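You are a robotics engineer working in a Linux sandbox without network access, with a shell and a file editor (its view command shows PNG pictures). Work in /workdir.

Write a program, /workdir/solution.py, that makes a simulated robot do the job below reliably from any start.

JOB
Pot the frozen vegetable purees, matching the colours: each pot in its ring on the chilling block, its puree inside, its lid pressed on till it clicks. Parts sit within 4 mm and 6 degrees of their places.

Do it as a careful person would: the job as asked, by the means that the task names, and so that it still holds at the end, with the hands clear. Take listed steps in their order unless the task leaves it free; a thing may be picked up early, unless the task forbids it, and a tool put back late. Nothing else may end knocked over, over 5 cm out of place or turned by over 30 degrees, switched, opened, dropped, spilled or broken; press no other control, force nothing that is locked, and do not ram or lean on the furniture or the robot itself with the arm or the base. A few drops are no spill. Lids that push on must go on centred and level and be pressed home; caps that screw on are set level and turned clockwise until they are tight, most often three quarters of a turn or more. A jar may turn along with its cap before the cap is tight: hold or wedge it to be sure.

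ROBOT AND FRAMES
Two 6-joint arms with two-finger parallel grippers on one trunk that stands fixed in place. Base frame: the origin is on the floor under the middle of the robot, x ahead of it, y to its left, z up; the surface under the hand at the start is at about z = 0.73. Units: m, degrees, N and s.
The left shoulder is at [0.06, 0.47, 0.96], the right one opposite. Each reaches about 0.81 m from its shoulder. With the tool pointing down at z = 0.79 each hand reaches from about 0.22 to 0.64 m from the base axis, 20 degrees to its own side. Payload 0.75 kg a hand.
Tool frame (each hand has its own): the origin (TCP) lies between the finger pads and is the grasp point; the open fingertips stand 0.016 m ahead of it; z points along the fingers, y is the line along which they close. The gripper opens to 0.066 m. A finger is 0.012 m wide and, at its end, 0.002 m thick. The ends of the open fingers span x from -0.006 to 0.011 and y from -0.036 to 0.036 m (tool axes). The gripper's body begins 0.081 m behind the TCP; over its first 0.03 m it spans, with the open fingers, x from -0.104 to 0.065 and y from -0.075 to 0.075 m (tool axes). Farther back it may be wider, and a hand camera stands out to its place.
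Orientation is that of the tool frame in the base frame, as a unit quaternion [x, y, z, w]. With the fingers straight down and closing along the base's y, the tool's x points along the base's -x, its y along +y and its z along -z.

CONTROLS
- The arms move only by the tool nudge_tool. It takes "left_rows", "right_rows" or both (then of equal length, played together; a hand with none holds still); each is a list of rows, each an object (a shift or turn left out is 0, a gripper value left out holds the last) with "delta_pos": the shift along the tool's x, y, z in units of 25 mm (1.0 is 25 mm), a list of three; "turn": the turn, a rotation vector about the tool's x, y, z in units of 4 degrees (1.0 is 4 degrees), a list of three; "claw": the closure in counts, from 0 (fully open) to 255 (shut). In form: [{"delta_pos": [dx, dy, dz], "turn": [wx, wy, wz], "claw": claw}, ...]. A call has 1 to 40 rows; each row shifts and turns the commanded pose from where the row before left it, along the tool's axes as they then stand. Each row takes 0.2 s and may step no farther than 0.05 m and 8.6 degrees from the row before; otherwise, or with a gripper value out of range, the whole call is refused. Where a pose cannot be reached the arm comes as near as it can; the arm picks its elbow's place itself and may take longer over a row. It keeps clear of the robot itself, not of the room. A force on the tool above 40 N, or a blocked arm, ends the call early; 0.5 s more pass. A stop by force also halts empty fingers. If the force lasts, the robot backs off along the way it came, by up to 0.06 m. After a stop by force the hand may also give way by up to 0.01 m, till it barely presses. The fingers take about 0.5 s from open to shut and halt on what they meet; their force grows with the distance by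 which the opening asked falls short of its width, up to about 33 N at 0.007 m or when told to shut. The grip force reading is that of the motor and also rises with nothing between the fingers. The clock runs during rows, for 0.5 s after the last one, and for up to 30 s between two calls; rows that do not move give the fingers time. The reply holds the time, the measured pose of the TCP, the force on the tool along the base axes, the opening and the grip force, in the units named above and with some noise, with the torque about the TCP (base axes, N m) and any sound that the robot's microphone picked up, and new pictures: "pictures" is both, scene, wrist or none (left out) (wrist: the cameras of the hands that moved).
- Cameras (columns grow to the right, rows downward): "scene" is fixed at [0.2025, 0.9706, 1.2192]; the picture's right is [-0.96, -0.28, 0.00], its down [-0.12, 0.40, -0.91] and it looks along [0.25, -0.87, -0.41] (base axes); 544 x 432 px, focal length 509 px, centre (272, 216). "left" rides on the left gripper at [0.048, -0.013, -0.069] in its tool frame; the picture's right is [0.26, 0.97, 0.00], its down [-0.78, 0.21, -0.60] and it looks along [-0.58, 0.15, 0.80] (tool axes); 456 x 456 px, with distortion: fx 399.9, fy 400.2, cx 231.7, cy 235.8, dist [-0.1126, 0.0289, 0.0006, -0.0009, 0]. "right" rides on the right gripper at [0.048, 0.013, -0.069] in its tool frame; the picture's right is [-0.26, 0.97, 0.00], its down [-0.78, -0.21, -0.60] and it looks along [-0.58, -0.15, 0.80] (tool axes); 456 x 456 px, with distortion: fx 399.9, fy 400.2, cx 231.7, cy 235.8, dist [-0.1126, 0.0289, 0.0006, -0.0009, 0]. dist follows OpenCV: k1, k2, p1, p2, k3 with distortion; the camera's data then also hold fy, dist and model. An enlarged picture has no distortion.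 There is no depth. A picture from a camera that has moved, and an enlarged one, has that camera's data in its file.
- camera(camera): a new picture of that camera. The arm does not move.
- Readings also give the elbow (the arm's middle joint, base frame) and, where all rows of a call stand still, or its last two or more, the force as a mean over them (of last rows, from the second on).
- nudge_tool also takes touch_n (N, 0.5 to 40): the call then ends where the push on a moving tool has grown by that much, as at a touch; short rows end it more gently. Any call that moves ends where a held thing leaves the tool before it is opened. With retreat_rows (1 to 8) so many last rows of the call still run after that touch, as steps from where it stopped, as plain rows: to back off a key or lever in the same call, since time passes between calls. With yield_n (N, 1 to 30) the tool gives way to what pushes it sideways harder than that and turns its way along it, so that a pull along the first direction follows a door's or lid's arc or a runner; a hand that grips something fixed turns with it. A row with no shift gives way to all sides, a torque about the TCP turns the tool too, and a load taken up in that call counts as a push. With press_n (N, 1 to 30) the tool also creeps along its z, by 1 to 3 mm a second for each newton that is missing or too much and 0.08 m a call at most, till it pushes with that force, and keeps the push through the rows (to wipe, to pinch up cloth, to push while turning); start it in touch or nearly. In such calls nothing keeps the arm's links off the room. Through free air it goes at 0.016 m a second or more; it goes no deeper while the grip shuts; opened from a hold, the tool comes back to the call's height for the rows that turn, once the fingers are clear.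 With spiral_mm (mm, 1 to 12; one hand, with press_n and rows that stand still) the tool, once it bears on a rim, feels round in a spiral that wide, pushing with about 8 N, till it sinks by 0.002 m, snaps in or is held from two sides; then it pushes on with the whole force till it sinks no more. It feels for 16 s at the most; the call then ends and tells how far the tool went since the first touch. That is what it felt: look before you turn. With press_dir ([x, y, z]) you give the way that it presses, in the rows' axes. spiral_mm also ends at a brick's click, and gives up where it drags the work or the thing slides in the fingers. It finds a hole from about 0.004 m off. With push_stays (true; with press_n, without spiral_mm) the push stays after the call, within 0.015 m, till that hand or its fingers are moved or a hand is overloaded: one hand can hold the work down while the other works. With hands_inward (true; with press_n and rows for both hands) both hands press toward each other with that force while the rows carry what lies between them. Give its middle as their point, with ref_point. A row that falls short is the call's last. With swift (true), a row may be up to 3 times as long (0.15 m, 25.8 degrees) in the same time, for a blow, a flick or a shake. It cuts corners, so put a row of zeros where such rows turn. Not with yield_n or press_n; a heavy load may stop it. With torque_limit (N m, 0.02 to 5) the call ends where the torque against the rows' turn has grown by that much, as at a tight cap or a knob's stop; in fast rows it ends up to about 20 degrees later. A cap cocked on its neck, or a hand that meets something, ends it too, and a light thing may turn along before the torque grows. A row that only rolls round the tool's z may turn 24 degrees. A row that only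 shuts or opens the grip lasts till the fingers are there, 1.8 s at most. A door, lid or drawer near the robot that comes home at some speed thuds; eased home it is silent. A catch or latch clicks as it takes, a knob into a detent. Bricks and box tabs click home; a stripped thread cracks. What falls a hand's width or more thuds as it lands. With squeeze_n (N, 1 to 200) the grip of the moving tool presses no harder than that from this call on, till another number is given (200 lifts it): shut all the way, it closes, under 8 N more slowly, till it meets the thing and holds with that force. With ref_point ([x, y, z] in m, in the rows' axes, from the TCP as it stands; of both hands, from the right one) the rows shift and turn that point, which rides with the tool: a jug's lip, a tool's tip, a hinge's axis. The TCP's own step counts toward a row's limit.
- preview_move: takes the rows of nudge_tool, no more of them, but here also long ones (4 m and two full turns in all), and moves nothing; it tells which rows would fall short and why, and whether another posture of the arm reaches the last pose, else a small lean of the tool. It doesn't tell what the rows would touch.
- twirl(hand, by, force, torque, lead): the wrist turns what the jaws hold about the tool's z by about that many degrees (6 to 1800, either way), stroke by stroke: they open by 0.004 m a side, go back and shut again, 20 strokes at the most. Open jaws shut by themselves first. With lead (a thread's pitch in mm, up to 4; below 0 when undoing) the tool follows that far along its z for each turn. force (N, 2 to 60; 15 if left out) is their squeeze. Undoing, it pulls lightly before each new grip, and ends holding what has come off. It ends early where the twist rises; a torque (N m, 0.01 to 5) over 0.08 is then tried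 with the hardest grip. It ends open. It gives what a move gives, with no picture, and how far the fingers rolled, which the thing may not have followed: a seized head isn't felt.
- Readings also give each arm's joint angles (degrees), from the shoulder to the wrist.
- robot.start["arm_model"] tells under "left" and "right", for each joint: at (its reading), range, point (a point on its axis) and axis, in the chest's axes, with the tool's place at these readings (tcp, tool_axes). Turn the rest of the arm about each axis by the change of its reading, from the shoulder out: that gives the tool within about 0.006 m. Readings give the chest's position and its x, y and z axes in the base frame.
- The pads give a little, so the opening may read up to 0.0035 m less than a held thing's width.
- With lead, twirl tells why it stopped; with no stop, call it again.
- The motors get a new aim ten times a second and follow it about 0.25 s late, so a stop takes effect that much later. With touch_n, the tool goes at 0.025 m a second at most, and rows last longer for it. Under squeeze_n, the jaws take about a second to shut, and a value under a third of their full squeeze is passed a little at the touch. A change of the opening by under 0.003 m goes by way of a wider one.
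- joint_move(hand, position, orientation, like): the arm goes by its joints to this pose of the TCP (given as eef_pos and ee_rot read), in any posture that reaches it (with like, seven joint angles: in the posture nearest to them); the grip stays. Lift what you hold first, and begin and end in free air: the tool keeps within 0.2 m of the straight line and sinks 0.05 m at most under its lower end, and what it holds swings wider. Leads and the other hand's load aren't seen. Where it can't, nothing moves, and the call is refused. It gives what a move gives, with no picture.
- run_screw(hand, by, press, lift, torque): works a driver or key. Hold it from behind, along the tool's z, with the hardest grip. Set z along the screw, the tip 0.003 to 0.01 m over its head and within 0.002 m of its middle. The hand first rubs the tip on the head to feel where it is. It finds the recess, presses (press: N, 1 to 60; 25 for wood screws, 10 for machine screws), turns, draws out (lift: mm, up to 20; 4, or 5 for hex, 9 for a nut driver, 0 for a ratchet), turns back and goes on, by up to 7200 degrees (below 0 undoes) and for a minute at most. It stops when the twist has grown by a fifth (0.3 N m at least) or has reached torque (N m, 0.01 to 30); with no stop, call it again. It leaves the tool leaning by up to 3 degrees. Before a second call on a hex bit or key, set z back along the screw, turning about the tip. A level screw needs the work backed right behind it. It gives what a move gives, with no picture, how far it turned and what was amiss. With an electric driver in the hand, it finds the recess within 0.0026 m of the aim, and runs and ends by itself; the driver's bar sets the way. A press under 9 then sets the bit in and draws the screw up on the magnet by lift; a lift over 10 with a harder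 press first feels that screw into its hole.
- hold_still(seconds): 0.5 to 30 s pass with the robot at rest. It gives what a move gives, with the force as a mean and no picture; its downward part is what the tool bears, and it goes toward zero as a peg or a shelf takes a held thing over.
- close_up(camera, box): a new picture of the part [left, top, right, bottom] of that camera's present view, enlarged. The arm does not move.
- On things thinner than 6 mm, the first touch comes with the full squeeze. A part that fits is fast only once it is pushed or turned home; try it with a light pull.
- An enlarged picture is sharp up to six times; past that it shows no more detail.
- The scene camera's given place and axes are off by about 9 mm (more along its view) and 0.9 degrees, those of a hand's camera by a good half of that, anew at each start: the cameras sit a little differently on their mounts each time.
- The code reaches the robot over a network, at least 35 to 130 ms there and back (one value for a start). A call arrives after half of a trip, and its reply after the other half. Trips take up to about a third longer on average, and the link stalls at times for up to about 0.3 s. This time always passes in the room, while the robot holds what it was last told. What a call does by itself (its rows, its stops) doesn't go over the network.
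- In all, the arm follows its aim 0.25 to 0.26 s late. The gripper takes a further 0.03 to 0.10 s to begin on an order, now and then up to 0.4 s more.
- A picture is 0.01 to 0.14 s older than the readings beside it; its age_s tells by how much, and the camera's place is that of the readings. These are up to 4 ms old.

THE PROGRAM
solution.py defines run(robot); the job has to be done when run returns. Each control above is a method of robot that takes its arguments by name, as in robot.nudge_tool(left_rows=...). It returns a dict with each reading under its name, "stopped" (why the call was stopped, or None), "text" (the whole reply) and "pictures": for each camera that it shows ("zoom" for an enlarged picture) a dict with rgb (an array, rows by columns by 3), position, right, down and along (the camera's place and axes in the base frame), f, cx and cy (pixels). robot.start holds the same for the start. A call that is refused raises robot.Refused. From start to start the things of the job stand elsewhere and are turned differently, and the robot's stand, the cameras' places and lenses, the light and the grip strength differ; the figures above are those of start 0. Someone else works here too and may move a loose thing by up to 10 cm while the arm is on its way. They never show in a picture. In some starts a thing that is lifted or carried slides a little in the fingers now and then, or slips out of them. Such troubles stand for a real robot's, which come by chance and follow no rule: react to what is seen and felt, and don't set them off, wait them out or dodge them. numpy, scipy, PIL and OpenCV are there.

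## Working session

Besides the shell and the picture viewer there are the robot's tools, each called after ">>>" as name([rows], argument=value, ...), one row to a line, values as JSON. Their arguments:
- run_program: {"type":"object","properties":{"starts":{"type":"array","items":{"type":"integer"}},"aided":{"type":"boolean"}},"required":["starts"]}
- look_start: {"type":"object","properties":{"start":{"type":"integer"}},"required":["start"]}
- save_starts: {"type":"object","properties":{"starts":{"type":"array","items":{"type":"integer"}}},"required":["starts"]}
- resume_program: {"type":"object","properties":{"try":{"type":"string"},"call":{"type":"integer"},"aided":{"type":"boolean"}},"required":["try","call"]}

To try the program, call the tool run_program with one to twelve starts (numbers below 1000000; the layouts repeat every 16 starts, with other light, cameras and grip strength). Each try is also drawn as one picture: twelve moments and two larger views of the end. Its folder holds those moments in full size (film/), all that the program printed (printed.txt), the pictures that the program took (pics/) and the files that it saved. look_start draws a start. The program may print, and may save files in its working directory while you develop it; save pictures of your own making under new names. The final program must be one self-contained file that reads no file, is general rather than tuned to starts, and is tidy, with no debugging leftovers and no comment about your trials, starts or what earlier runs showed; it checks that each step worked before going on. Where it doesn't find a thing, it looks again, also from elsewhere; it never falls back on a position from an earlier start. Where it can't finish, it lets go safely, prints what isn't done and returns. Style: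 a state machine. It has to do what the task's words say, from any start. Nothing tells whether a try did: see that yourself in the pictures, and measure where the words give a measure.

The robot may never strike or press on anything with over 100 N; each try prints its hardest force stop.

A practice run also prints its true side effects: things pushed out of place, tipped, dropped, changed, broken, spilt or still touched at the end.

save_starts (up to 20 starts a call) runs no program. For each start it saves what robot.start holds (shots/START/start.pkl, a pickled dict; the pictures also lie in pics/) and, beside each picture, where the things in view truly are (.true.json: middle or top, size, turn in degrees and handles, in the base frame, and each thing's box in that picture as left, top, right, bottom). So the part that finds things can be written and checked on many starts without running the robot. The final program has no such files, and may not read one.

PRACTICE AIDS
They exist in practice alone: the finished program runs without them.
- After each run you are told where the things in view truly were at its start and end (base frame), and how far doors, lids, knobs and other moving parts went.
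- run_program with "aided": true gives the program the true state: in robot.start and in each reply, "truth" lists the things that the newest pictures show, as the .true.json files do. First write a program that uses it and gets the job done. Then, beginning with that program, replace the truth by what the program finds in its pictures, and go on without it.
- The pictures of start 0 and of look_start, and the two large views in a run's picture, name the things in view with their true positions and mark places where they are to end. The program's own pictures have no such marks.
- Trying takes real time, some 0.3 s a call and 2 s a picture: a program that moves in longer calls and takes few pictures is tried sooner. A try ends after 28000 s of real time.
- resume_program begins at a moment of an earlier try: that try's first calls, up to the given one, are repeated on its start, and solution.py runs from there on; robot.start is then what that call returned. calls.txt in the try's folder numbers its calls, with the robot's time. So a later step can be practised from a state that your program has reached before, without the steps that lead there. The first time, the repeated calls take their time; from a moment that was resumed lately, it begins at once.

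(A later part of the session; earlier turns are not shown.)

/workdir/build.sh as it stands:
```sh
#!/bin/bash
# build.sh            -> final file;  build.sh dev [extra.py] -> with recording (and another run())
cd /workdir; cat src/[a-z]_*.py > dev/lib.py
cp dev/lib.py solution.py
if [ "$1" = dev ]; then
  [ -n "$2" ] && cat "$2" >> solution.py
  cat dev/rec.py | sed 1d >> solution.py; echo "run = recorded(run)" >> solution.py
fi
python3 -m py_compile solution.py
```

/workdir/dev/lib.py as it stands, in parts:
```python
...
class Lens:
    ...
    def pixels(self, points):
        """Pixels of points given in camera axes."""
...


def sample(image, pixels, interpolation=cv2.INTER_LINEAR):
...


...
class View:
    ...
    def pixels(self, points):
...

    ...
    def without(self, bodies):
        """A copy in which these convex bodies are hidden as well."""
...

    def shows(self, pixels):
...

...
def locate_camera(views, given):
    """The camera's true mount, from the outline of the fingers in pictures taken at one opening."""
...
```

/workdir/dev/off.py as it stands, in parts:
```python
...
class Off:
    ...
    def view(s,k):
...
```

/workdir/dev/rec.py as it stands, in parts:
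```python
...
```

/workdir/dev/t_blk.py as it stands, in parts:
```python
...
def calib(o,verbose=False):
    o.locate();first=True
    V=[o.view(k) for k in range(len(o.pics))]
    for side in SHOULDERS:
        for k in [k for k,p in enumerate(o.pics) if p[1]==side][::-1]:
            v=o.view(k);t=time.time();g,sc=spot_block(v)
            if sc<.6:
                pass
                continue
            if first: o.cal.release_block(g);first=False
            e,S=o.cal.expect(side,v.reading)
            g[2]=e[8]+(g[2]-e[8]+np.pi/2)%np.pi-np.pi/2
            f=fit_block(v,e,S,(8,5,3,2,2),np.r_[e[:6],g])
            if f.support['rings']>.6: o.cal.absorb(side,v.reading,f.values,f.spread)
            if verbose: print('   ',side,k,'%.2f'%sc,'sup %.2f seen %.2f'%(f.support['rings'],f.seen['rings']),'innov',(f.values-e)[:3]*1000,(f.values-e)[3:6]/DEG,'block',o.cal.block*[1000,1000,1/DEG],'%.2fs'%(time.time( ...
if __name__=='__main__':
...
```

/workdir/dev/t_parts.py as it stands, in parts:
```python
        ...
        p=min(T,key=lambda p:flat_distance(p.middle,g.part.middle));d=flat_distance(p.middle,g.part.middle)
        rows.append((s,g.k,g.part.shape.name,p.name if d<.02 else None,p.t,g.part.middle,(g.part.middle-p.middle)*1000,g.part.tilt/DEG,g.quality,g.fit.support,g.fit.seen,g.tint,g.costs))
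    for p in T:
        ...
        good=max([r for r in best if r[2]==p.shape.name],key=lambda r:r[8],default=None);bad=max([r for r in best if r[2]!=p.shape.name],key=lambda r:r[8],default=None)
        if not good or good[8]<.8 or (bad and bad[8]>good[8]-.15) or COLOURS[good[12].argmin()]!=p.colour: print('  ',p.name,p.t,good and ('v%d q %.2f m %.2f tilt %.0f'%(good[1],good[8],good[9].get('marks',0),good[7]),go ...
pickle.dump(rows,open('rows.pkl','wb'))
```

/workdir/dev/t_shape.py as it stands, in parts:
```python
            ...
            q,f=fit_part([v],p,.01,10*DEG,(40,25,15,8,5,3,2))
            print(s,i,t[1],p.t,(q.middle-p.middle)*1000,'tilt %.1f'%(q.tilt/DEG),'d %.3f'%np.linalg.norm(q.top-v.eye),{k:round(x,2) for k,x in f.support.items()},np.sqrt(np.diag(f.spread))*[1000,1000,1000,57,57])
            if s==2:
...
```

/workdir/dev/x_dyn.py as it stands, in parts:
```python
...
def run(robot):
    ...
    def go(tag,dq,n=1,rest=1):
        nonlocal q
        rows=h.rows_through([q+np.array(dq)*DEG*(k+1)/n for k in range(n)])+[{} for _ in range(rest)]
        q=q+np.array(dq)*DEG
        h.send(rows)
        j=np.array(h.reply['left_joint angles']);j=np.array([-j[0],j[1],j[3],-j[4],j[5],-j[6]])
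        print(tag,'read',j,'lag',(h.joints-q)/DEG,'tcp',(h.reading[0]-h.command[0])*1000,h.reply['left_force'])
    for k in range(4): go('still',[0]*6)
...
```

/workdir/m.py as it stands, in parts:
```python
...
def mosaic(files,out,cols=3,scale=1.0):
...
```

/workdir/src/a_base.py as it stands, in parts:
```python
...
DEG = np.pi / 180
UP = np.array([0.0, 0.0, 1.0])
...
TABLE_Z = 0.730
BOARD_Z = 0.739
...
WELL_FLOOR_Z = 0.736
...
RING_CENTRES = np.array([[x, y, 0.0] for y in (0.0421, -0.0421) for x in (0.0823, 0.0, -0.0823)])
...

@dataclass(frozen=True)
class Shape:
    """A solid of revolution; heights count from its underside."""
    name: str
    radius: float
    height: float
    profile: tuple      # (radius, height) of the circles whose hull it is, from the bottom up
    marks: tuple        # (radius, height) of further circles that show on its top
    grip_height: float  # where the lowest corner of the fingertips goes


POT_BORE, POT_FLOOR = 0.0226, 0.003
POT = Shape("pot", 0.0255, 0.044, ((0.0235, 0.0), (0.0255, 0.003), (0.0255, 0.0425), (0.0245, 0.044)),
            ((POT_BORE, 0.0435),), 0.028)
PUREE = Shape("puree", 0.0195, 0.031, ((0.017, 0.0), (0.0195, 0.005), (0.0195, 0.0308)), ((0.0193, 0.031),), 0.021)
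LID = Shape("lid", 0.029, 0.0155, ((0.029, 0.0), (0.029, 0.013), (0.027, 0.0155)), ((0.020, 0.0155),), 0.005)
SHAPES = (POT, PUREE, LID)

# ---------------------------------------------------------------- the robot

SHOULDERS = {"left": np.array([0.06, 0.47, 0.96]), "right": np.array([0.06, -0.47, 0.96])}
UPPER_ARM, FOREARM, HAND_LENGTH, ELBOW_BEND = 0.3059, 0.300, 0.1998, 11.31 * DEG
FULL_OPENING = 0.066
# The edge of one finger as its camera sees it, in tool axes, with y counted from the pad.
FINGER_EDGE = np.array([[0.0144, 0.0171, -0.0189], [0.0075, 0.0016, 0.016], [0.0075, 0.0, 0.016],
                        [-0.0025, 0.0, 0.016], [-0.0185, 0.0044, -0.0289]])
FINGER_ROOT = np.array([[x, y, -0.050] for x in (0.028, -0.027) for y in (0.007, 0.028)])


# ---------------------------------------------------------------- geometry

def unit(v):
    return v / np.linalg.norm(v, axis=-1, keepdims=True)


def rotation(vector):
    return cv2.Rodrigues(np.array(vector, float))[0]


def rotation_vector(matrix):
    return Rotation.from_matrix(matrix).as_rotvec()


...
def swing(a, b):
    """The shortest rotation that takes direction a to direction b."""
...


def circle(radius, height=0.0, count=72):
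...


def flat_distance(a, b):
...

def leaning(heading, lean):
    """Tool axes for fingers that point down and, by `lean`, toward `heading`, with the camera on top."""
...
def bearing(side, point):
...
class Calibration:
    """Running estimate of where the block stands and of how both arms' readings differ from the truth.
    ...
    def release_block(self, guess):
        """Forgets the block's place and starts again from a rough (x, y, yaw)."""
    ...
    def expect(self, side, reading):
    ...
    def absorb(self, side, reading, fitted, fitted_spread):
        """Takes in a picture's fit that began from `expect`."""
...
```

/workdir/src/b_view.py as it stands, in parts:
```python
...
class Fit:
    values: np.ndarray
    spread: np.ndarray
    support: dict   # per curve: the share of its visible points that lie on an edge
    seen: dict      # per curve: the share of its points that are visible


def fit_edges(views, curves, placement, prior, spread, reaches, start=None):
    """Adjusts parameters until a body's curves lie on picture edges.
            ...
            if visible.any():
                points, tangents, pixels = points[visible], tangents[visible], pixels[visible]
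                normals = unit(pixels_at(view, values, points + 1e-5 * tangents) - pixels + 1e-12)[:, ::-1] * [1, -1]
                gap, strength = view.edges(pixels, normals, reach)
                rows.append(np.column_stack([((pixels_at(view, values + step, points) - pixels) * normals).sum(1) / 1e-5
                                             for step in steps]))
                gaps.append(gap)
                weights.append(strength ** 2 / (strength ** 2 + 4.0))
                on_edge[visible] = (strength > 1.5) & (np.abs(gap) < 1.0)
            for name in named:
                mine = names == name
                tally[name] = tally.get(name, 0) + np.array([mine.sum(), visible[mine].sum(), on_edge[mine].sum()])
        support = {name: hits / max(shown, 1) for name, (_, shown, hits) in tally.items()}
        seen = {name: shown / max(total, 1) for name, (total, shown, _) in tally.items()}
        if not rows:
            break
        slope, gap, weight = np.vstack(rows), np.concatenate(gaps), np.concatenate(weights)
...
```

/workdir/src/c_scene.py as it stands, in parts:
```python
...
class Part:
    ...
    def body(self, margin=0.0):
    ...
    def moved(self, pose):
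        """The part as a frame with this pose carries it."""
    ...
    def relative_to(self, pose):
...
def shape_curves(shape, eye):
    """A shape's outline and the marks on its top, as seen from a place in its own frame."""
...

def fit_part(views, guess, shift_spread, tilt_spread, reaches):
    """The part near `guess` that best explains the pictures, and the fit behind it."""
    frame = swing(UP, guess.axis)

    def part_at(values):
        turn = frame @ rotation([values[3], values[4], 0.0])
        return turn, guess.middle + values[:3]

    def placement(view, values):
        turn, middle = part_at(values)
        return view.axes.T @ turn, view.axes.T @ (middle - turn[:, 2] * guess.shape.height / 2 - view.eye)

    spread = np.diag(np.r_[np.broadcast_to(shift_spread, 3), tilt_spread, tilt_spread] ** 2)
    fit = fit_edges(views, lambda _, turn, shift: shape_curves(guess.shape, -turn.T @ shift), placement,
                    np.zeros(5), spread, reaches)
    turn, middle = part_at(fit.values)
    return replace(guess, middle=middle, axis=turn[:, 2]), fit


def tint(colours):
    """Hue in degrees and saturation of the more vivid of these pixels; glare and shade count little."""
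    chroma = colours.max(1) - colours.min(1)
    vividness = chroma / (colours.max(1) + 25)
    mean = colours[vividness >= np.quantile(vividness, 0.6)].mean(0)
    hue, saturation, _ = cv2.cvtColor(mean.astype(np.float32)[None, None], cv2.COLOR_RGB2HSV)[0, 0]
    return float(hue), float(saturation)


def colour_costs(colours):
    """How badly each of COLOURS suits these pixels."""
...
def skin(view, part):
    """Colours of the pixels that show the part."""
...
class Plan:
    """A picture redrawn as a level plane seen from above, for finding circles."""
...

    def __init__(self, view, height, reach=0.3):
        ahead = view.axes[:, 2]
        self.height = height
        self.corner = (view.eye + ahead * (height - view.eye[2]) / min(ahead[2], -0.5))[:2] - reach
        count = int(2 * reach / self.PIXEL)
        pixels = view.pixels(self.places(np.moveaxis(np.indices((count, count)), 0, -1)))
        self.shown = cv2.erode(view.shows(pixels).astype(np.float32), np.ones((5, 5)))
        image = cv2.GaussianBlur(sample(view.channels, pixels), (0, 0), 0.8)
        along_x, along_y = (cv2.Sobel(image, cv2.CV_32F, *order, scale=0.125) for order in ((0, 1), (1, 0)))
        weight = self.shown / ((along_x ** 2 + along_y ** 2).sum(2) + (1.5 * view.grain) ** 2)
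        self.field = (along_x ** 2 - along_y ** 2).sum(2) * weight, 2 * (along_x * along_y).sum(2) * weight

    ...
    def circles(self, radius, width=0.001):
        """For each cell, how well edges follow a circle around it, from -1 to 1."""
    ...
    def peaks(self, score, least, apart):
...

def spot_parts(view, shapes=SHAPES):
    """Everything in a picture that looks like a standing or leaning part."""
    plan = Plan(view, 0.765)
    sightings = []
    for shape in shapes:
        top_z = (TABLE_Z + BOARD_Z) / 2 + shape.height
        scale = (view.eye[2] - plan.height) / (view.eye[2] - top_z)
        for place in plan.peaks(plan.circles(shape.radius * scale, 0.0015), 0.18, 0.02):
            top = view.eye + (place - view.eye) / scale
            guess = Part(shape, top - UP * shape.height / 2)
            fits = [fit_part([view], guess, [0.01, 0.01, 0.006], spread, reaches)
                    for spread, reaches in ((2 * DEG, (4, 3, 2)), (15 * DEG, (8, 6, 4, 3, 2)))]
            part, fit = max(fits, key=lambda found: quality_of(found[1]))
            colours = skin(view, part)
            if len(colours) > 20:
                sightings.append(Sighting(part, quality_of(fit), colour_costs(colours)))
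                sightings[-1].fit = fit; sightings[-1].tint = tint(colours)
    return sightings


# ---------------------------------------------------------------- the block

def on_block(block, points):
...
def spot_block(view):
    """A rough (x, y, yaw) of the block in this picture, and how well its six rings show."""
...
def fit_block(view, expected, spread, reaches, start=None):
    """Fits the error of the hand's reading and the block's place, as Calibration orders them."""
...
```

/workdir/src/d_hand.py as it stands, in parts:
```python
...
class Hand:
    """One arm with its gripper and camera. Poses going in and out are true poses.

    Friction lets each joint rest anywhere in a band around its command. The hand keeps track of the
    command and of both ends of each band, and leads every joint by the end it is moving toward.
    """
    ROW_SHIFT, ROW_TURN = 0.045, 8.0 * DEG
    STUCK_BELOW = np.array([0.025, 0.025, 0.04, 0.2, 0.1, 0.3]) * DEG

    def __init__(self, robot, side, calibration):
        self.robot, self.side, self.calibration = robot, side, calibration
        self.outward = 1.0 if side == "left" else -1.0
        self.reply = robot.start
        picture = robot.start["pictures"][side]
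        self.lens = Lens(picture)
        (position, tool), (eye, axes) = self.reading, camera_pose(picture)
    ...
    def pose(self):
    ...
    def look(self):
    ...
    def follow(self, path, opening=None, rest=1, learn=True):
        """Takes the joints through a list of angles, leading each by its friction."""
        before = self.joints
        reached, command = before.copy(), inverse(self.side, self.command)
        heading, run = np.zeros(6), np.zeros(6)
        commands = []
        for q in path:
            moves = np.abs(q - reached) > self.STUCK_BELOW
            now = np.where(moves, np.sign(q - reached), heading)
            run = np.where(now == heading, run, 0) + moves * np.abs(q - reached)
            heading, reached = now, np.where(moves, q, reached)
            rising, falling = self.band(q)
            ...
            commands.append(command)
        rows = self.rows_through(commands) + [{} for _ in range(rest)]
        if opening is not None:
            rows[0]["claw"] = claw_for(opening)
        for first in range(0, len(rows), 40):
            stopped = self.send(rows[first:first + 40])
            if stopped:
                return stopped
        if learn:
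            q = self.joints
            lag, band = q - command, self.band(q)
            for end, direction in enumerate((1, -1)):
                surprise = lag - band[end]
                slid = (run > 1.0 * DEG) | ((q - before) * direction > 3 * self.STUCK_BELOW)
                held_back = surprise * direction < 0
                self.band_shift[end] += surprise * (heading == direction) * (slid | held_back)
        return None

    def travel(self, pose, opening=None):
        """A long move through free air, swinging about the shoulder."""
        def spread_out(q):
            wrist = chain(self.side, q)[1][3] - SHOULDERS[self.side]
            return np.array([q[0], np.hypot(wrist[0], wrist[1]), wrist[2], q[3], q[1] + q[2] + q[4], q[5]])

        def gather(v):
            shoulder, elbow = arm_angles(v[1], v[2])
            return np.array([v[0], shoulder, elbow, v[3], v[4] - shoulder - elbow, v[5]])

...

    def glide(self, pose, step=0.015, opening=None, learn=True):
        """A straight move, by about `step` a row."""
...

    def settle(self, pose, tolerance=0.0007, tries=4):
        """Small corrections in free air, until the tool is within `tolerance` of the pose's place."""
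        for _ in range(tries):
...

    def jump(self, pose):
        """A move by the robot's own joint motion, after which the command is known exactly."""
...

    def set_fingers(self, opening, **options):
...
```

View /workdir/v/a.png

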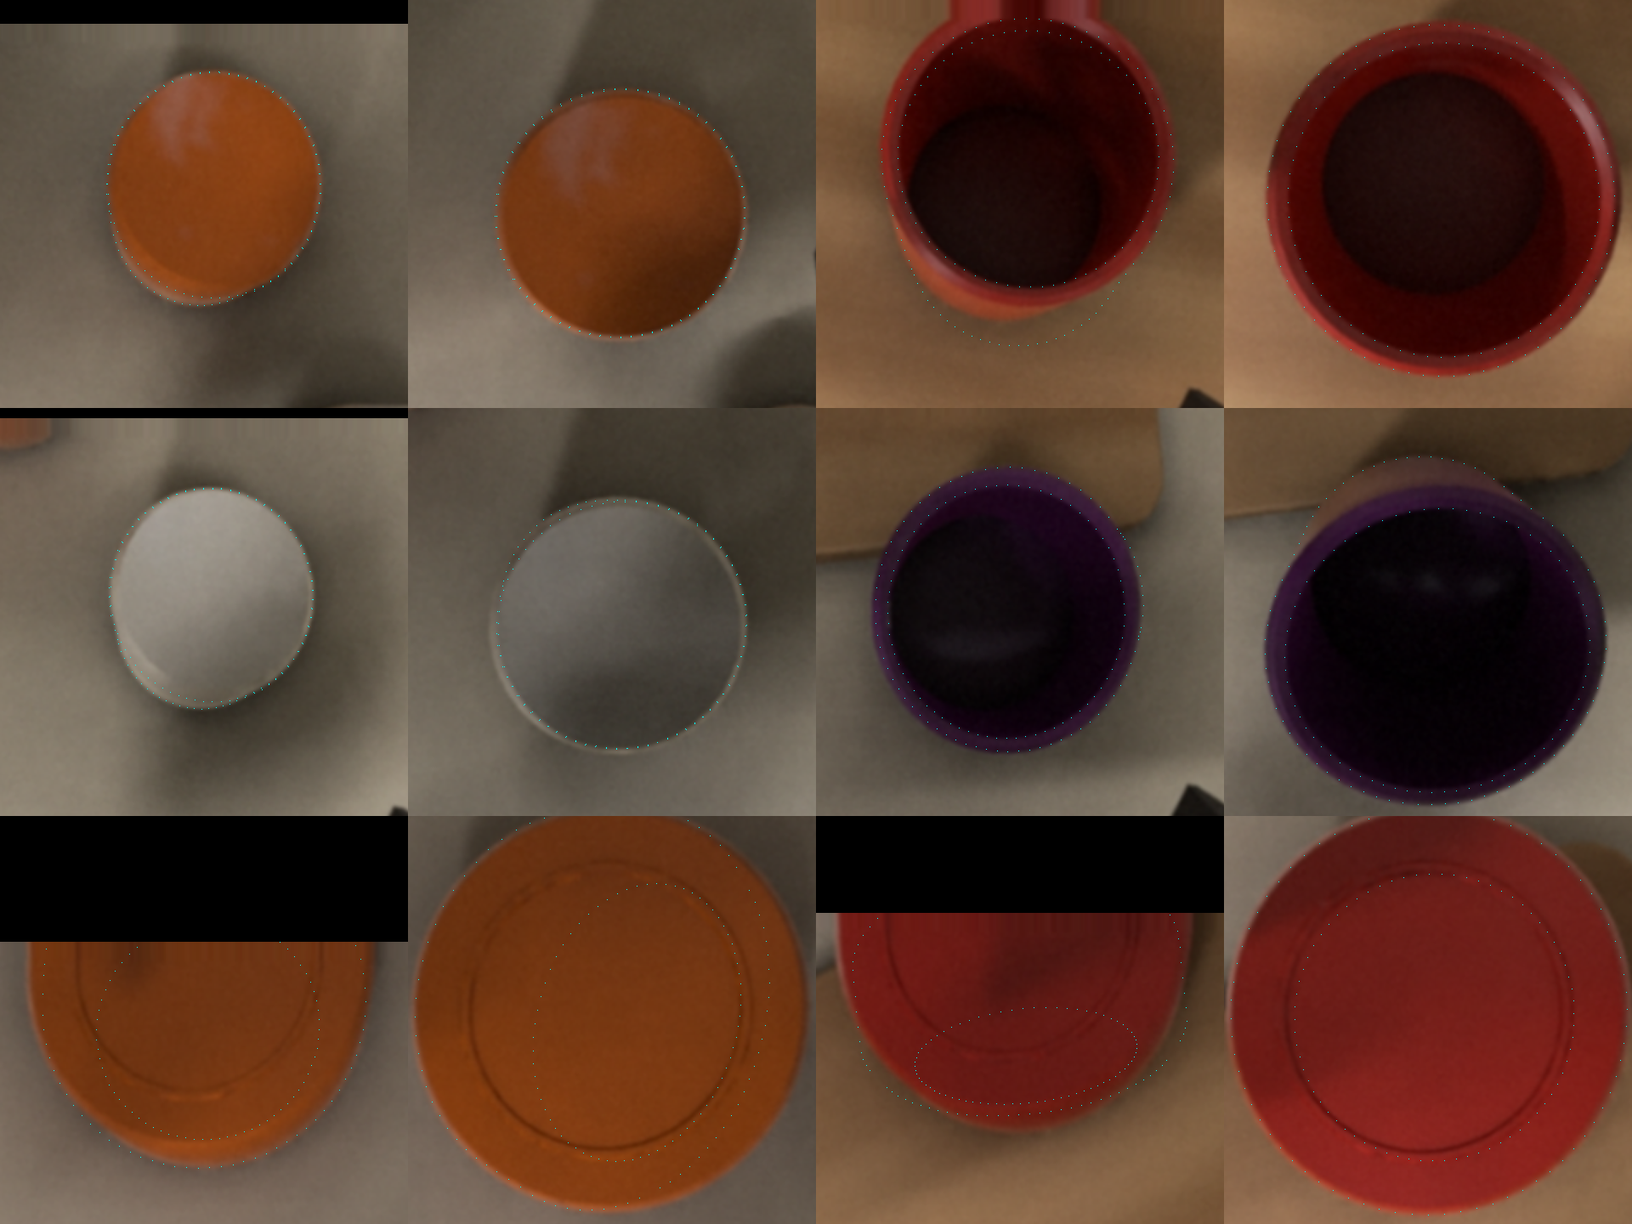

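```bash
cd /workdir; python3 - <<'E'
p='src/a_base.py';s=open(p).read()
s=s.replace('''((0.017, 0.0), (0.0195, 0.005), (0.0195, 0.0308)), ((0.0193, 0.031),), 0.021)''','''((0.017, 0.0), (0.0192, 0.005), (0.0192, 0.030), (0.0189, 0.031)), ((0.0189, 0.031),), 0.021)''').replace('Shape("puree", 0.0195','Shape("puree", 0.0192')
s=s.replace('''0.029, 0.0155, ((0.029, 0.0), (0.029, 0.013), (0.027, 0.0155)), ((0.020, 0.0155),)''','''0.0287, 0.0155, ((0.0287, 0.0), (0.0287, 0.013), (0.027, 0.0155)), ((0.0196, 0.0155),)''')
open(p,'w').write(s)
p='src/b_view.py';s=open(p).read()
s=s.replace("(np.abs(gap) < 1.0)","(np.abs(gap) < reach / 2)")
s=s.replace('''    seen: dict      # per curve: the share of its points that are visible
''','''    seen: dict      # per curve: the share of its points that are visible
''')
open(p,'w').write(s)
p='src/c_scene.py';s=open(p).read()
a=s.index('def fit_part(');b=s.index('def tint(')
s=s[:a]+'''@dataclass
class Sighting:
    part: Part
    fit: Fit

    @property
    def quality(self):
        """How convincingly the shape shows in the picture, from 0 to 1."""
        outline = self.fit.support["outline"]
        return (0.6 * outline + 0.4 * self.fit.support.get("marks", outline)) * min(1.0, 0.4 + self.fit.seen["outline"])


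def fit_part(views, guess, shift_spread, tilt_spread, reaches):
    """The part near `guess` that best explains the pictures; `reaches` are lengths on the part."""
    frame = swing(UP, guess.axis)

    def part_at(values):
        return frame @ rotation([values[3], values[4], 0.0]), guess.middle + values[:3]

    def placement(view, values):
        turn, middle = part_at(values)
        return view.axes.T @ turn, view.axes.T @ (middle - turn[:, 2] * guess.shape.height / 2 - view.eye)

    scale = views[-1].lens.matrix[0, 0] / np.linalg.norm(guess.top - views[-1].eye)
    spread = np.diag(np.r_[np.broadcast_to(shift_spread, 3), tilt_spread, tilt_spread] ** 2)
    fit = fit_edges(views, lambda _, turn, shift: shape_curves(guess.shape, -turn.T @ shift), placement,
                    np.zeros(5), spread, [max(2, round(reach * scale)) for reach in reaches])
    turn, middle = part_at(fit.values)
    return Sighting(replace(guess, middle=middle, axis=turn[:, 2]), fit)


def match_part(views, guess, shift_spread=0.006):
    """Fits a part whose top is roughly known: as it is guessed or, if that does poorly, tipped in any direction."""
    best = fit_part(views, guess, shift_spread, 1.5 * DEG, (0.0015, 0.001, 0.001, 0.0005))
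    if best.quality > 0.93:
        return best
    to_beat = best.quality + 0.06
    for direction in circle(1.0, count=6):
        axis = swing(UP, guess.axis) @ rotation(direction * 13 * DEG) @ UP
        tipped = replace(guess, middle=guess.top - axis * guess.shape.height / 2, axis=axis)
        trial = fit_part(views, tipped, shift_spread, 6 * DEG, (0.003, 0.002, 0.0015, 0.001, 0.001, 0.0005))
        if trial.quality > to_beat:
            best, to_beat = trial, trial.quality
    return best


'''+s[b:]
a=s.index('@dataclass\nclass Sighting:\n    part: Part\n    quality');b=s.index('# ---------------------------------------------------------------- the block')
s=s[:a]+'''def spot_parts(view, shapes=SHAPES):
    """Everything in a picture that looks like a standing or leaning part."""
    plan = Plan(view, 0.765)
    sightings = []
    for shape in shapes:
        top_z = (TABLE_Z + BOARD_Z) / 2 + shape.height
        scale = (view.eye[2] - plan.height) / (view.eye[2] - top_z)
        score = plan.circles(shape.radius * scale, 0.0012)
        for place in plan.peaks(score, 0.3, 0.015):
            top = view.eye + (place - view.eye) / scale
            sighting = match_part([view], Part(shape, top - UP * shape.height / 2))
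            colours = skin(view, sighting.part)
            if len(colours) > 20:
                sighting.costs = colour_costs(colours); sighting.tint = tint(colours); sighting.score = score[tuple(np.round((place[:2] - plan.corner) / plan.PIXEL).astype(int))]
                sightings.append(sighting)
    return sightings


'''+s[b:]
open(p,'w').write(s)
E
./build.sh; cd dev; sed -i 's/g.tint,g.costs))/g.tint,g.costs,g.score))/; s/if not good or good\[8\]<.8 or (bad and bad\[8\]>good\[8\]-.15)/if not good or good[13]<.45 or abs(good[7]-p.t)>5 or good[8]<.8 or (bad and bad[2]!="puree" and bad[8]>good[8]-.1)/; s/m %.2f tilt %.0f.%(good\[1\],good\[8\],good\[9\].get(.marks.,0),good\[7\])/m %.2f tilt %.0f sc %.2f'"'"'%(good[1],good[8],good[9].get("marks",0),good[7],good[13])/' t_parts.py; python3 t_parts.py; python3 - <<'E'
import pickle,numpy as np
rows=pickle.load(open('rows.pkl','rb'))
for s in range(1,9):
    print(s,[(r[2],r[1],tuple((r[5][:2]*100).round().astype(int).tolist()),round(float(r[8]),2),int(r[12].argmin())) for r in rows if r[0]==s and not r[3] and r[8]>.75 and (abs(r[5][1])>.13 or r[5][0]>.66) and (r[2]!='lid' or r[5][1]>-.1)])
E
```

```text
1 15 956 64.1s
   purple puree 0 ('v3 q 1.00 m 1.00 tilt 13 sc 0.94', array([ 3.62, -0.38,  4.67]), array([297.69,   0.54])) ('pot', 'v2 q 0.53 m 0.51')
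   green lid 0 ('v9 q 0.79 m 0.56 tilt 17 sc 0.94', array([3.75, 1.66, 0.94]), array([93.56,  0.66])) ('pot', 'v10 q 0.59 m 0.00')
2 15 788 54.5s
   green puree 0 ('v8 q 0.97 m 0.97 tilt 14 sc 0.92', array([3.99, 3.72, 4.59]), array([94.95,  0.54])) ('lid', 'v14 q 0.49 m 0.40')
   white puree 0 ('v5 q 1.00 m 1.00 tilt 14 sc 0.81', array([ -1.11,  10.68, -14.07]), array([34.81,  0.1 ])) ('pot', 'v4 q 0.49 m 0.46')
   purple pot 13 ('v13 q 0.79 m 0.67 tilt 13 sc 0.92', array([-0.9 ,  3.79, -4.32]), array([303.9 ,   0.66])) ('puree', 'v13 q 0.49 m 0.58')
   green lid 11 ('v5 q 0.92 m 0.81 tilt 17 sc 0.96', array([ 1.28,  2.81, -0.49]), array([95.89,  0.61])) ('puree', 'v12 q 0.79 m 0.89')
   red lid 0 ('v9 q 0.91 m 0.85 tilt 13 sc 0.97', array([ 4.13,  8.03, -6.94]), array([3.54, 0.8 ])) ('puree', 'v9 q 0.69 m 0.72')
3 16 860 54.3s
   orange lid 0 ('v10 q 0.96 m 0.90 tilt 7 sc 0.99', array([-3.51, -7.79, -4.58]), array([24.25,  0.83])) ('puree', 'v10 q 0.96 m 0.96')
   green lid 0 ('v9 q 0.98 m 0.97 tilt 9 sc 0.97', array([-3.03, -3.64, -6.17]), array([99.39,  0.61])) ('puree', 'v10 q 0.95 m 0.94')
   red lid 0 ('v14 q 0.93 m 0.82 tilt 8 sc 0.98', array([-3.5 , -3.  , -4.92]), array([1.54, 0.67])) ('puree', 'v14 q 0.90 m 0.92')
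   yellow lid 0 ('v9 q 0.97 m 0.95 tilt 10 sc 0.78', array([-2.4 , -5.22, -0.72]), array([48.53,  0.84])) ('puree', 'v11 q 0.96 m 0.96')
4 15 1130 69.8s
   green pot 0 ('v3 q 1.00 m 1.00 tilt 9 sc 0.84', array([ 0.89,  3.96, -2.7 ]), array([93.74,  0.63])) ('puree', 'v3 q 0.80 m 0.64')
   red puree 0 ('v1 q 0.96 m 0.97 tilt 14 sc 0.97', array([-0.56,  0.95,  2.36]), array([1.99, 0.72])) ('lid', 'v6 q 0.59 m 0.79')
   purple puree 0 ('v5 q 0.98 m 0.98 tilt 13 sc 0.77', array([ 3.1 ,  3.46, -2.01]), array([287.53,   0.54])) ('lid', 'v13 q 0.56 m 1.00')
5 15 901 55.2s
   purple puree 0 ('v13 q 0.98 m 0.99 tilt 11 sc 0.92', array([ 3.35, -2.38, -2.8 ]), array([310.67,   0.54])) ('pot', 'v15 q 0.47 m 0.40')
   green lid 0 ('v10 q 0.84 m 0.82 tilt 15 sc 0.97', array([ 2.17, -0.03, -2.04]), array([89.85,  0.62])) ('puree', 'v9 q 0.89 m 0.88')
   red lid 0 ('v15 q 0.90 m 0.82 tilt 10 sc 0.97', array([ 4.87, -0.57, -2.65]), array([4.15, 0.78])) ('puree', 'v15 q 0.76 m 0.71')
6 15 956 63.0s
   orange puree 0 ('v8 q 1.00 m 1.00 tilt 12 sc 0.97', array([1.2 , 2.23, 2.11]), array([23.36,  0.78])) ('lid', 'v9 q 0.54 m 0.62')
   red puree 0 ('v2 q 0.94 m 0.97 tilt 15 sc 0.96', array([-2.74, -1.67, -8.57]), array([2.4 , 0.72])) ('pot', 'v1 q 0.54 m 0.36')
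   purple puree 0 ('v6 q 0.90 m 0.90 tilt 12 sc 0.92', array([0.41, 0.57, 2.64]), array([287.94,   0.47])) ('lid', 'v6 q 0.44 m 0.36')
   orange lid 0 ('v9 q 0.92 m 0.93 tilt 12 sc 0.98', array([ 2.56, -0.68, -4.26]), array([24.9 ,  0.86])) ('puree', 'v9 q 0.92 m 0.90')
   green lid 0 ('v10 q 0.95 m 0.92 tilt 14 sc 0.93', array([-0.34, -1.56, -5.31]), array([99.38,  0.58])) ('puree', 'v9 q 0.98 m 0.96')
   red lid 13 ('v5 q 0.93 m 0.83 tilt 2 sc 0.97', array([ 3.67, -0.92, -2.19]), array([3.62, 0.78])) ('puree', 'v12 q 0.88 m 0.89')
7 16 950 64.5s
   orange puree 0 ('v14 q 0.90 m 0.76 tilt 9 sc 0.93', array([ 2.15, -1.98,  0.66]), array([25.23,  0.86])) ('lid', 'v14 q 0.47 m 0.36')
   green puree 0 ('v14 q 0.94 m 0.86 tilt 9 sc 0.96', array([ 2.52, -3.26,  2.09]), array([95.42,  0.63])) ('lid', 'v9 q 0.53 m 0.61')
   red puree 0 ('v2 q 0.93 m 0.83 tilt 12 sc 0.96', array([ 3.45, -1.57,  6.19]), array([4.22, 0.79])) ('lid', 'v2 q 0.52 m 0.50')
   orange lid 0 ('v11 q 0.89 m 0.74 tilt 11 sc 0.98', array([ 5.22, -3.53, -3.12]), array([24.99,  0.87])) ('puree', 'v10 q 0.70 m 0.62')
   green lid 0 ('v5 q 0.89 m 0.78 tilt 8 sc 0.96', array([ 3.15, -4.1 , -4.28]), array([98.1 ,  0.62])) ('puree', 'v12 q 0.84 m 0.95')
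8 15 762 54.1s
   green puree 0 ('v14 q 0.95 m 0.96 tilt 14 sc 0.93', array([3.37, 5.93, 1.02]), array([100.76,   0.6 ])) ('pot', 'v8 q 0.46 m 0.64')
   red puree 0 ('v13 q 0.91 m 0.83 tilt 16 sc 0.94', array([-3.5 ,  2.09,  0.97]), array([0.99, 0.67])) ('lid', 'v13 q 0.51 m 0.49')
   green lid 0 ('v4 q 0.79 m 0.49 tilt 1 sc 0.94', array([ 0.81,  4.05, -2.96]), array([99.24,  0.62])) ('pot', 'v4 q 0.61 m 0.01')
1 [('puree', 2, (48, 31), 0.75, 2), ('puree', 9, (48, -38), 0.76, 2), ('puree', 10, (51, -27), 0.78, 4), ('puree', 11, (50, -26), 0.9, 4)]
2 [('puree', 11, (50, -20), 0.85, 3), ('puree', 14, (31, -23), 0.81, 4)]
3 [('puree', 8, (63, -53), 0.81, 2), ('puree', 9, (48, -40), 0.87, 4), ('puree', 10, (48, -39), 0.86, 4), ('puree', 10, (56, -20), 0.76, 3), ('puree', 11, (48, -40), 0.85, 4), ('puree', 11, (56, -19), 0.94, 3), ('puree', 14, (48, -39), 0.97, 4)]
4 [('puree', 2, (60, 50), 0.83, 4), ('puree', 9, (54, -36), 0.81, 3), ('puree', 9, (66, -37), 0.79, 5), ('puree', 10, (54, -35), 0.84, 3), ('puree', 10, (66, -37), 0.85, 5), ('puree', 10, (71, -27), 0.77, 4), ('puree', 11, (53, -35), 0.84, 3), ('puree', 14, (43, -36), 0.88, 4)]
5 [('puree', 8, (37, -33), 0.79, 3), ('puree', 10, (67, -28), 0.81, 4), ('puree', 10, (76, -40), 0.83, 5), ('puree', 11, (67, -28), 0.92, 4), ('puree', 14, (37, -32), 0.89, 3)]
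6 [('puree', 1, (75, 43), 0.76, 1), ('puree', 10, (53, -31), 0.85, 4), ('puree', 10, (68, -34), 0.78, 5), ('puree', 11, (53, -31), 0.93, 4), ('puree', 14, (32, -22), 0.87, 3), ('puree', 14, (54, -31), 0.89, 4)]
7 [('puree', 11, (52, -23), 0.91, 4), ('puree', 12, (52, -24), 0.9, 4), ('puree', 14, (52, -23), 0.83, 4)]
8 [('puree', 8, (37, -39), 0.88, 4), ('puree', 9, (61, -50), 0.9, 5), ('puree', 10, (61, -49), 0.81, 5), ('puree', 14, (37, -40), 0.93, 4)]
```

```bash
cd /workdir; python3 - <<'E'
import pickle,numpy as np
np.set_printoptions(precision=2,suppress=True)
for s in range(16):
    p=pickle.load(open(f'shots/{s}/start.pkl','rb'));c=p['pictures']['scene'];print(s,c['position'],c['along'],p['left_eef_pos'],p['right_eef_pos'])
print(p['arm_model']['left'])
E
cd dev; cat > t_map.py <<'E'
from t_blk import *
ims=[]
for s in (1,3,6,8):
    o=Off(f'/workdir/runs/008_start{s}/log.pkl');calib(o)
    gx,gy=np.meshgrid(np.arange(.95,.1,-.002),np.arange(.8,-.8,-.002),indexing='ij');G=np.stack([gx,gy,gx*0+.735],-1)
    acc=np.zeros(G.shape);best=np.full(gx.shape,9.)
    for k in range(len(o.pics)):
        v=o.view(k);px=v.pixels(G);d=np.linalg.norm(G-v.eye,axis=2)/(v.eye[2]-.735);m=v.shows(px)&(d<best)
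        acc[m]=sample(v.rgb,px)[m];best[m]=d[m]
    acc[(np.abs(gx*10-np.round(gx*10))<.006)&(np.arange(gx.shape[1])%4==0)]=255;acc[(np.abs(gy*10-np.round(gy*10))<.006)&(np.arange(gx.shape[0])%4==0)[:,None]]=255
    ims.append(acc.astype(np.uint8))
mosaic(ims,'/workdir/v/a.png',2,1)
E
python3 t_map.py
```

```text
0 [0.2  0.97 1.22] [ 0.25 -0.87 -0.41] [0.3411, 0.0921, 1.0342] [0.3879, -0.1499, 0.9711]
1 [-0.02  0.92  1.23] [ 0.49 -0.78 -0.38] [0.3965, 0.1286, 0.9673] [0.3892, -0.1476, 0.9646]
2 [0.24 1.02 1.1 ] [ 0.26 -0.93 -0.27] [0.3714, 0.1917, 1.0224] [0.2782, -0.0783, 1.048]
3 [-0.28  1.08  1.35] [ 0.56 -0.74 -0.37] [0.2776, 0.0833, 1.0694] [0.314, -0.162, 1.0307]
4 [0.18 1.   1.08] [ 0.32 -0.92 -0.25] [0.3225, 0.1457, 1.043] [0.3762, -0.181, 0.9751]
5 [0.08 0.9  1.26] [ 0.46 -0.76 -0.46] [0.3362, 0.1076, 0.9852] [0.3621, -0.2088, 1.0511]
6 [-0.22  1.09  1.41] [ 0.49 -0.76 -0.42] [0.2757, 0.0876, 1.0629] [0.377, -0.1774, 0.9862]
7 [-0.5   1.37  1.44] [ 0.56 -0.75 -0.35] [0.3699, 0.194, 0.9845] [0.3082, -0.1724, 1.0561]
8 [0.2  0.89 1.31] [ 0.33 -0.76 -0.55] [0.3201, 0.1497, 1.0655] [0.3257, -0.1366, 1.0058]
9 [0.06 0.94 1.08] [ 0.45 -0.86 -0.25] [0.3407, 0.0937, 0.9964] [0.3205, -0.1485, 1.0212]
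10 [-0.87  1.78  1.61] [ 0.59 -0.73 -0.33] [0.3435, 0.0809, 0.9802] [0.3548, -0.2203, 1.0245]
11 [-0.25  1.19  1.31] [ 0.52 -0.79 -0.34] [0.3249, 0.1398, 1.0099] [0.3914, -0.2138, 0.9906]
12 [-0.23  1.15  1.44] [ 0.51 -0.72 -0.47] [0.3736, 0.1868, 1.0211] [0.327, -0.1332, 0.9965]
13 [0.22 0.9  1.26] [ 0.24 -0.85 -0.47] [0.3154, 0.1609, 1.0705] [0.3294, -0.1277, 1.0407]
14 [-0.26  1.01  1.46] [ 0.56 -0.69 -0.46] [0.2774, 0.0845, 1.0682] [0.3601, -0.2107, 0.9957]
15 [0.03 0.87 1.26] [ 0.43 -0.78 -0.45] [0.3703, 0.1938, 0.9984] [0.3343, -0.1115, 0.9942]
{'at': [41.65, 12.39, 0.0, 85.67, 0.03, 83.19, 41.37], 'range': [[-175.0, 175.0], [-104.0, 70.0], [0.0, 0.0], [2.0, 178.0], [-175.0, 175.0], [-105.0, 126.0], [-175.0, 175.0]], 'point': [[0.06, 0.47, -0.048], [0.06, 0.47, 0.0], [0.06, 0.47, 0.0], [0.1516, 0.3886, 0.2802], [0.2995, 0.257, 0.2522], [0.3735, 0.1912, 0.2381], [0.3718, 0.1927, 0.1334]], 'axis': [[0.0, 0.0, -1.0], [0.6646, 0.7472, 0.0], [0.0, 0.0, 0.0], [0.6646, 0.7472, 0.0], [-0.7398, 0.658, 0.1403], [0.6645, 0.7473, -0.0004], [0.0167, -0.0142, 0.9998]], 'slides': [False, False, False, False, False, False, False], 'tcp': [0.3703, 0.194, 0.0384], 'tool_axes': [[-0.9999, 0.0039, 0.0159], [0.0041, 0.9999, 0.0142], [-0.0159, 0.0142, -0.9998]]}
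```

View /workdir/v/a.png

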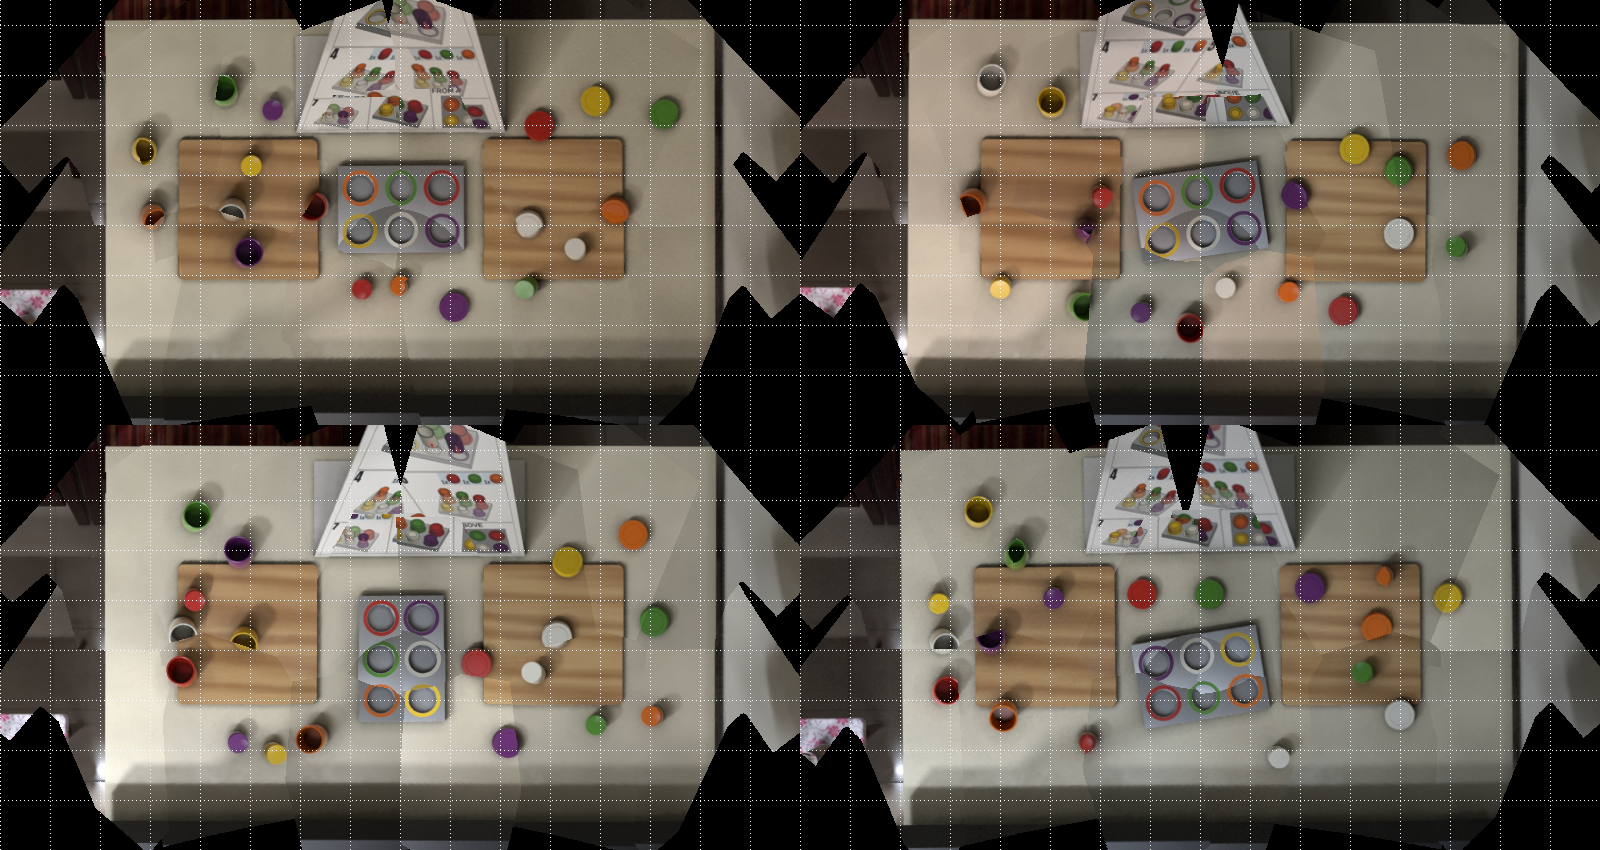

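```bash
cd /workdir; python3 - <<'E'
p='src/c_scene.py';s=open(p).read()
s=s.replace('''    def __init__(self, view, height, reach=0.3):
        ahead = view.axes[:, 2]
        self.height = height
        self.corner = (view.eye + ahead * (height - view.eye[2]) / min(ahead[2], -0.5))[:2] - reach
''','''    def __init__(self, view, height):
        drop = view.eye[2] - height
        reach = min(0.04 + 0.75 * drop, 0.3)
        self.height = height
        self.corner = (view.eye + view.axes[:, 2] * drop / max(-view.axes[2, 2], 0.5))[:2] - reach
''')
open(p,'w').write(s)
p='src/d_hand.py';s=open(p).read()
a=s.index('    def settle(');b=s.index('    def jump(')
s=s[:a]+s[b:]
a=s.index('        if learn:\n');b=s.index('    def travel(')
s=s[:a]+'''        if learn:
            q = self.joints
            lag, band = q - command, self.band(q)
            for end, direction in enumerate((1, -1)):
                slid = (heading == direction) & (run > 0.5 * DEG)
                self.band_shift[end] += self.LEARNING * slid * (lag - band[end])
        return None

'''+s[b:]
s=s.replace("        before = self.joints\n        reached, command = before.copy(), inverse","        reached, command = self.joints, inverse")
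s=s.replace("    STUCK_BELOW =","    LEARNING = np.array([0.2, 0.6, 0.4, 0.0, 0.0, 0.0])\n    STUCK_BELOW =")
open(p,'w').write(s)
E
cat > dev/x_grasp.py <<'E'

np.set_printoptions(precision=2,suppress=True,linewidth=200)
GRIP=np.array([-0.001,0,0.014])
def run(robot):
    cal=Calibration();H={s:Hand(robot,s,cal) for s in SHOULDERS};h=H['left']
    def at(h,d,az,z,dl=20,lean=34):
        a=az*DEG*h.outward
        return SHOULDERS[h.side]*[1,1,0]+[d*np.cos(a),d*np.sin(a),z],leaning(a+dl*DEG*h.outward,lean*DEG)
    for g in H.values(): g.jump(at(g,.34,18,1.06))
    V=[]
    for d,az in [(.58,10),(.62,-18),(.60,-50)]:
        h.travel(at(h,d,az,1.06));V.append(h.look())
    h.mount,sup=locate_camera(V,h.given_mount)
    def block(v,first=False):
        if first: g,sc=spot_block(v);cal.release_block(g)
        e,S=cal.expect('left',v.reading);f=fit_block(v,e,S,(12,8,5,3,2,2))
        if f.support['rings']>.6: cal.absorb('left',v.reading,f.values,f.spread)
        print('block sup %.2f seen %.2f'%(f.support['rings'],f.seen['rings']),(f.values-e)[:3]*1000,(f.values-e)[3:6]/DEG,(f.values-e)[6:]*[1000,1000,57])
    block(h.look(),True)
    def over(p,z,lean,dl=20): return np.array([p[0],p[1],z]),leaning(bearing('left',p)+dl*DEG,lean*DEG)
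    B=on_block(cal.block,np.zeros(3))
    for off,z,lean,dl in (([0,0,0],.92,30,20),([-.04,.05,0],.86,20,35),([.03,0,0],.84,38,15)):
        h.travel(over(B+off,z,lean,dl));block(h.look())
    rings=on_block(cal.block,RING_CENTRES);ring=min(rings,key=lambda r:flat_distance(r,[.394,.071]))
    things=[Part(POT,np.array([.421,.507,.752])),Part(PUREE,np.array([.319,.224,.745])),Part(LID,np.array([.612,.111,.738]))]
    def seek(v,p):
        plan=Plan(v,p.top[2]);sc=plan.circles(p.shape.radius,.0012)
        if p.shape is POT: sc=(sc+plan.circles(POT_BORE,.0012))/2
        c=min(plan.peaks(sc,.4,.015),key=lambda c:flat_distance(c,p.top))
        s=fit_part([v],replace(p,middle=p.middle+c-p.top),.006,.5*DEG,(.002,.0015,.001,.001,.0005))
        print(' seek',(s.part.middle-p.middle)*1000,'q %.2f'%s.quality,'tilt %.1f'%(s.part.tilt/DEG));return replace(s.part,axis=UP)
    def held(p,tag):
        v=h.look();s=fit_part([v],p.moved(v.pose),.003,4*DEG,(.003,.002,.0015,.001,.001,.0005));r=s.part.relative_to(v.pose)
        print(' held',tag,(r.middle-p.middle)*1000,rotation_vector(swing(p.axis,r.axis))/DEG,'q %.2f'%s.quality,'seen %.2f'%s.fit.seen['outline'],'opening',h.opening,h.reply['left_grasp_force']);return r,v
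    def err(P): return (h.pose[0]-P[0])*1000,h.reply['left_force'],h.reply['stopped']
    cam=robot.start['pictures']['scene']
    for p,z_foot in zip(things,(WELL_FLOOR_Z,WELL_FLOOR_Z+.016,WELL_FLOOR_Z+.036)):
        lean=30
        def grip(p,dz):
            R=leaning(bearing('left',p.middle)+20*DEG,lean*DEG);return p.foot+UP*(p.shape.grip_height+dz)-R@GRIP,R
        h.travel(grip(p,.11),.066);p=seek(h.look(),p)
        h.glide(grip(p,.045));p=seek(h.look(),p)
        h.glide(grip(p,.03));print(' e',*err(grip(p,.03)))
        h.glide(grip(p,0),.01);print(' e',*err(grip(p,0)))
        r,v=held(p.relative_to(h.pose),'open')
        h.set_fingers(0);print(h.reply['text'].split('right_eef')[0][-230:],h.reply['text'].split('chest axes')[1][60:])
        r,v=held(r,'shut')
        h.glide(grip(p,.09));r,v=held(r,'lifted')
        show=np.array(cam['position'])+np.array(cam['along'])*.36
        h.travel(at(h,.40,10,1.0,20,30))
        for ln,dz in ((62,0),(100,0)):
            P=show,leaning(bearing('left',show)+50*DEG,ln*DEG)
            h.jump(P);c=r.moved(h.pose).middle-cam['position']
            u,w=cam['cx']+cam['f']*(c@cam['right'])/(c@cam['along']),cam['cy']+cam['f']*(c@cam['down'])/(c@cam['along'])
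            robot.close_up(camera='scene',box=[int(u-70),int(w-60),int(u+70),int(w+60)])
        h.jump(at(h,.40,10,1.0,20,30));r,v=held(r,'shown')
        def place(dz):
            R=leaning(bearing('left',ring)+20*DEG,lean*DEG);R=swing(R@r.axis,UP)@R
            return np.array([ring[0],ring[1],z_foot+dz])-R@r.foot,R
        h.travel(place(.09));r,v=held(r,'over');block(v.without([r.moved(v.pose).body(.001)]))
        h.glide(place(.045));r,v=held(r,'near');block(v.without([r.moved(v.pose).body(.001)]))
        for dz in (.03,.02,.012,.005,0,-.005)[:5 if p.shape is PUREE else 6]:
            h.glide(place(dz),.008,learn=dz>.015);print(' down',dz,*err(place(dz)),h.reply['text'].split('chest axes')[1][60:])
        r,v=held(r,'down')
        h.set_fingers(.066);print(h.reply['text'].split('chest axes')[1][60:]);r,v=held(r,'released')
        h.glide(place(.06));v=h.look();block(v.without([Part(POT,ring*[1,1,0]+[0,0,.76]).body(.004)]))
        q=seek(v,Part(p.shape,np.array([ring[0],ring[1],z_foot+p.shape.height/2-(.013 if p.shape is PUREE else 0)])))
    top=q.top
    R=leaning(bearing('left',ring)+20*DEG,10*DEG)
    def press(dz): return top+UP*dz-R@[.001,0,.016],R
    h.glide(press(.03),opening=0)
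    for dz in (.01,0,-.01,-.02,-.035,-.05,-.07):
        h.glide(press(dz),.008,learn=False);print(' press',dz,*err(press(dz)),h.reply['left_mean force'] if 'left_mean force' in h.reply else '',h.reply['text'].split('chest axes')[1][60:])
    h.glide(press(.06),opening=.066);seek(h.look(),q)
    h.travel(at(h,.40,10,1.0,20,30))
    c=top-cam['position'];u,w=cam['cx']+cam['f']*(c@cam['right'])/(c@cam['along']),cam['cy']+cam['f']*(c@cam['down'])/(c@cam['along'])
    robot.close_up(camera='scene',box=[int(u-45),int(w-35),int(u+45),int(w+40)])
E
./build.sh dev dev/x_grasp.py
```

```text
(no output)
```

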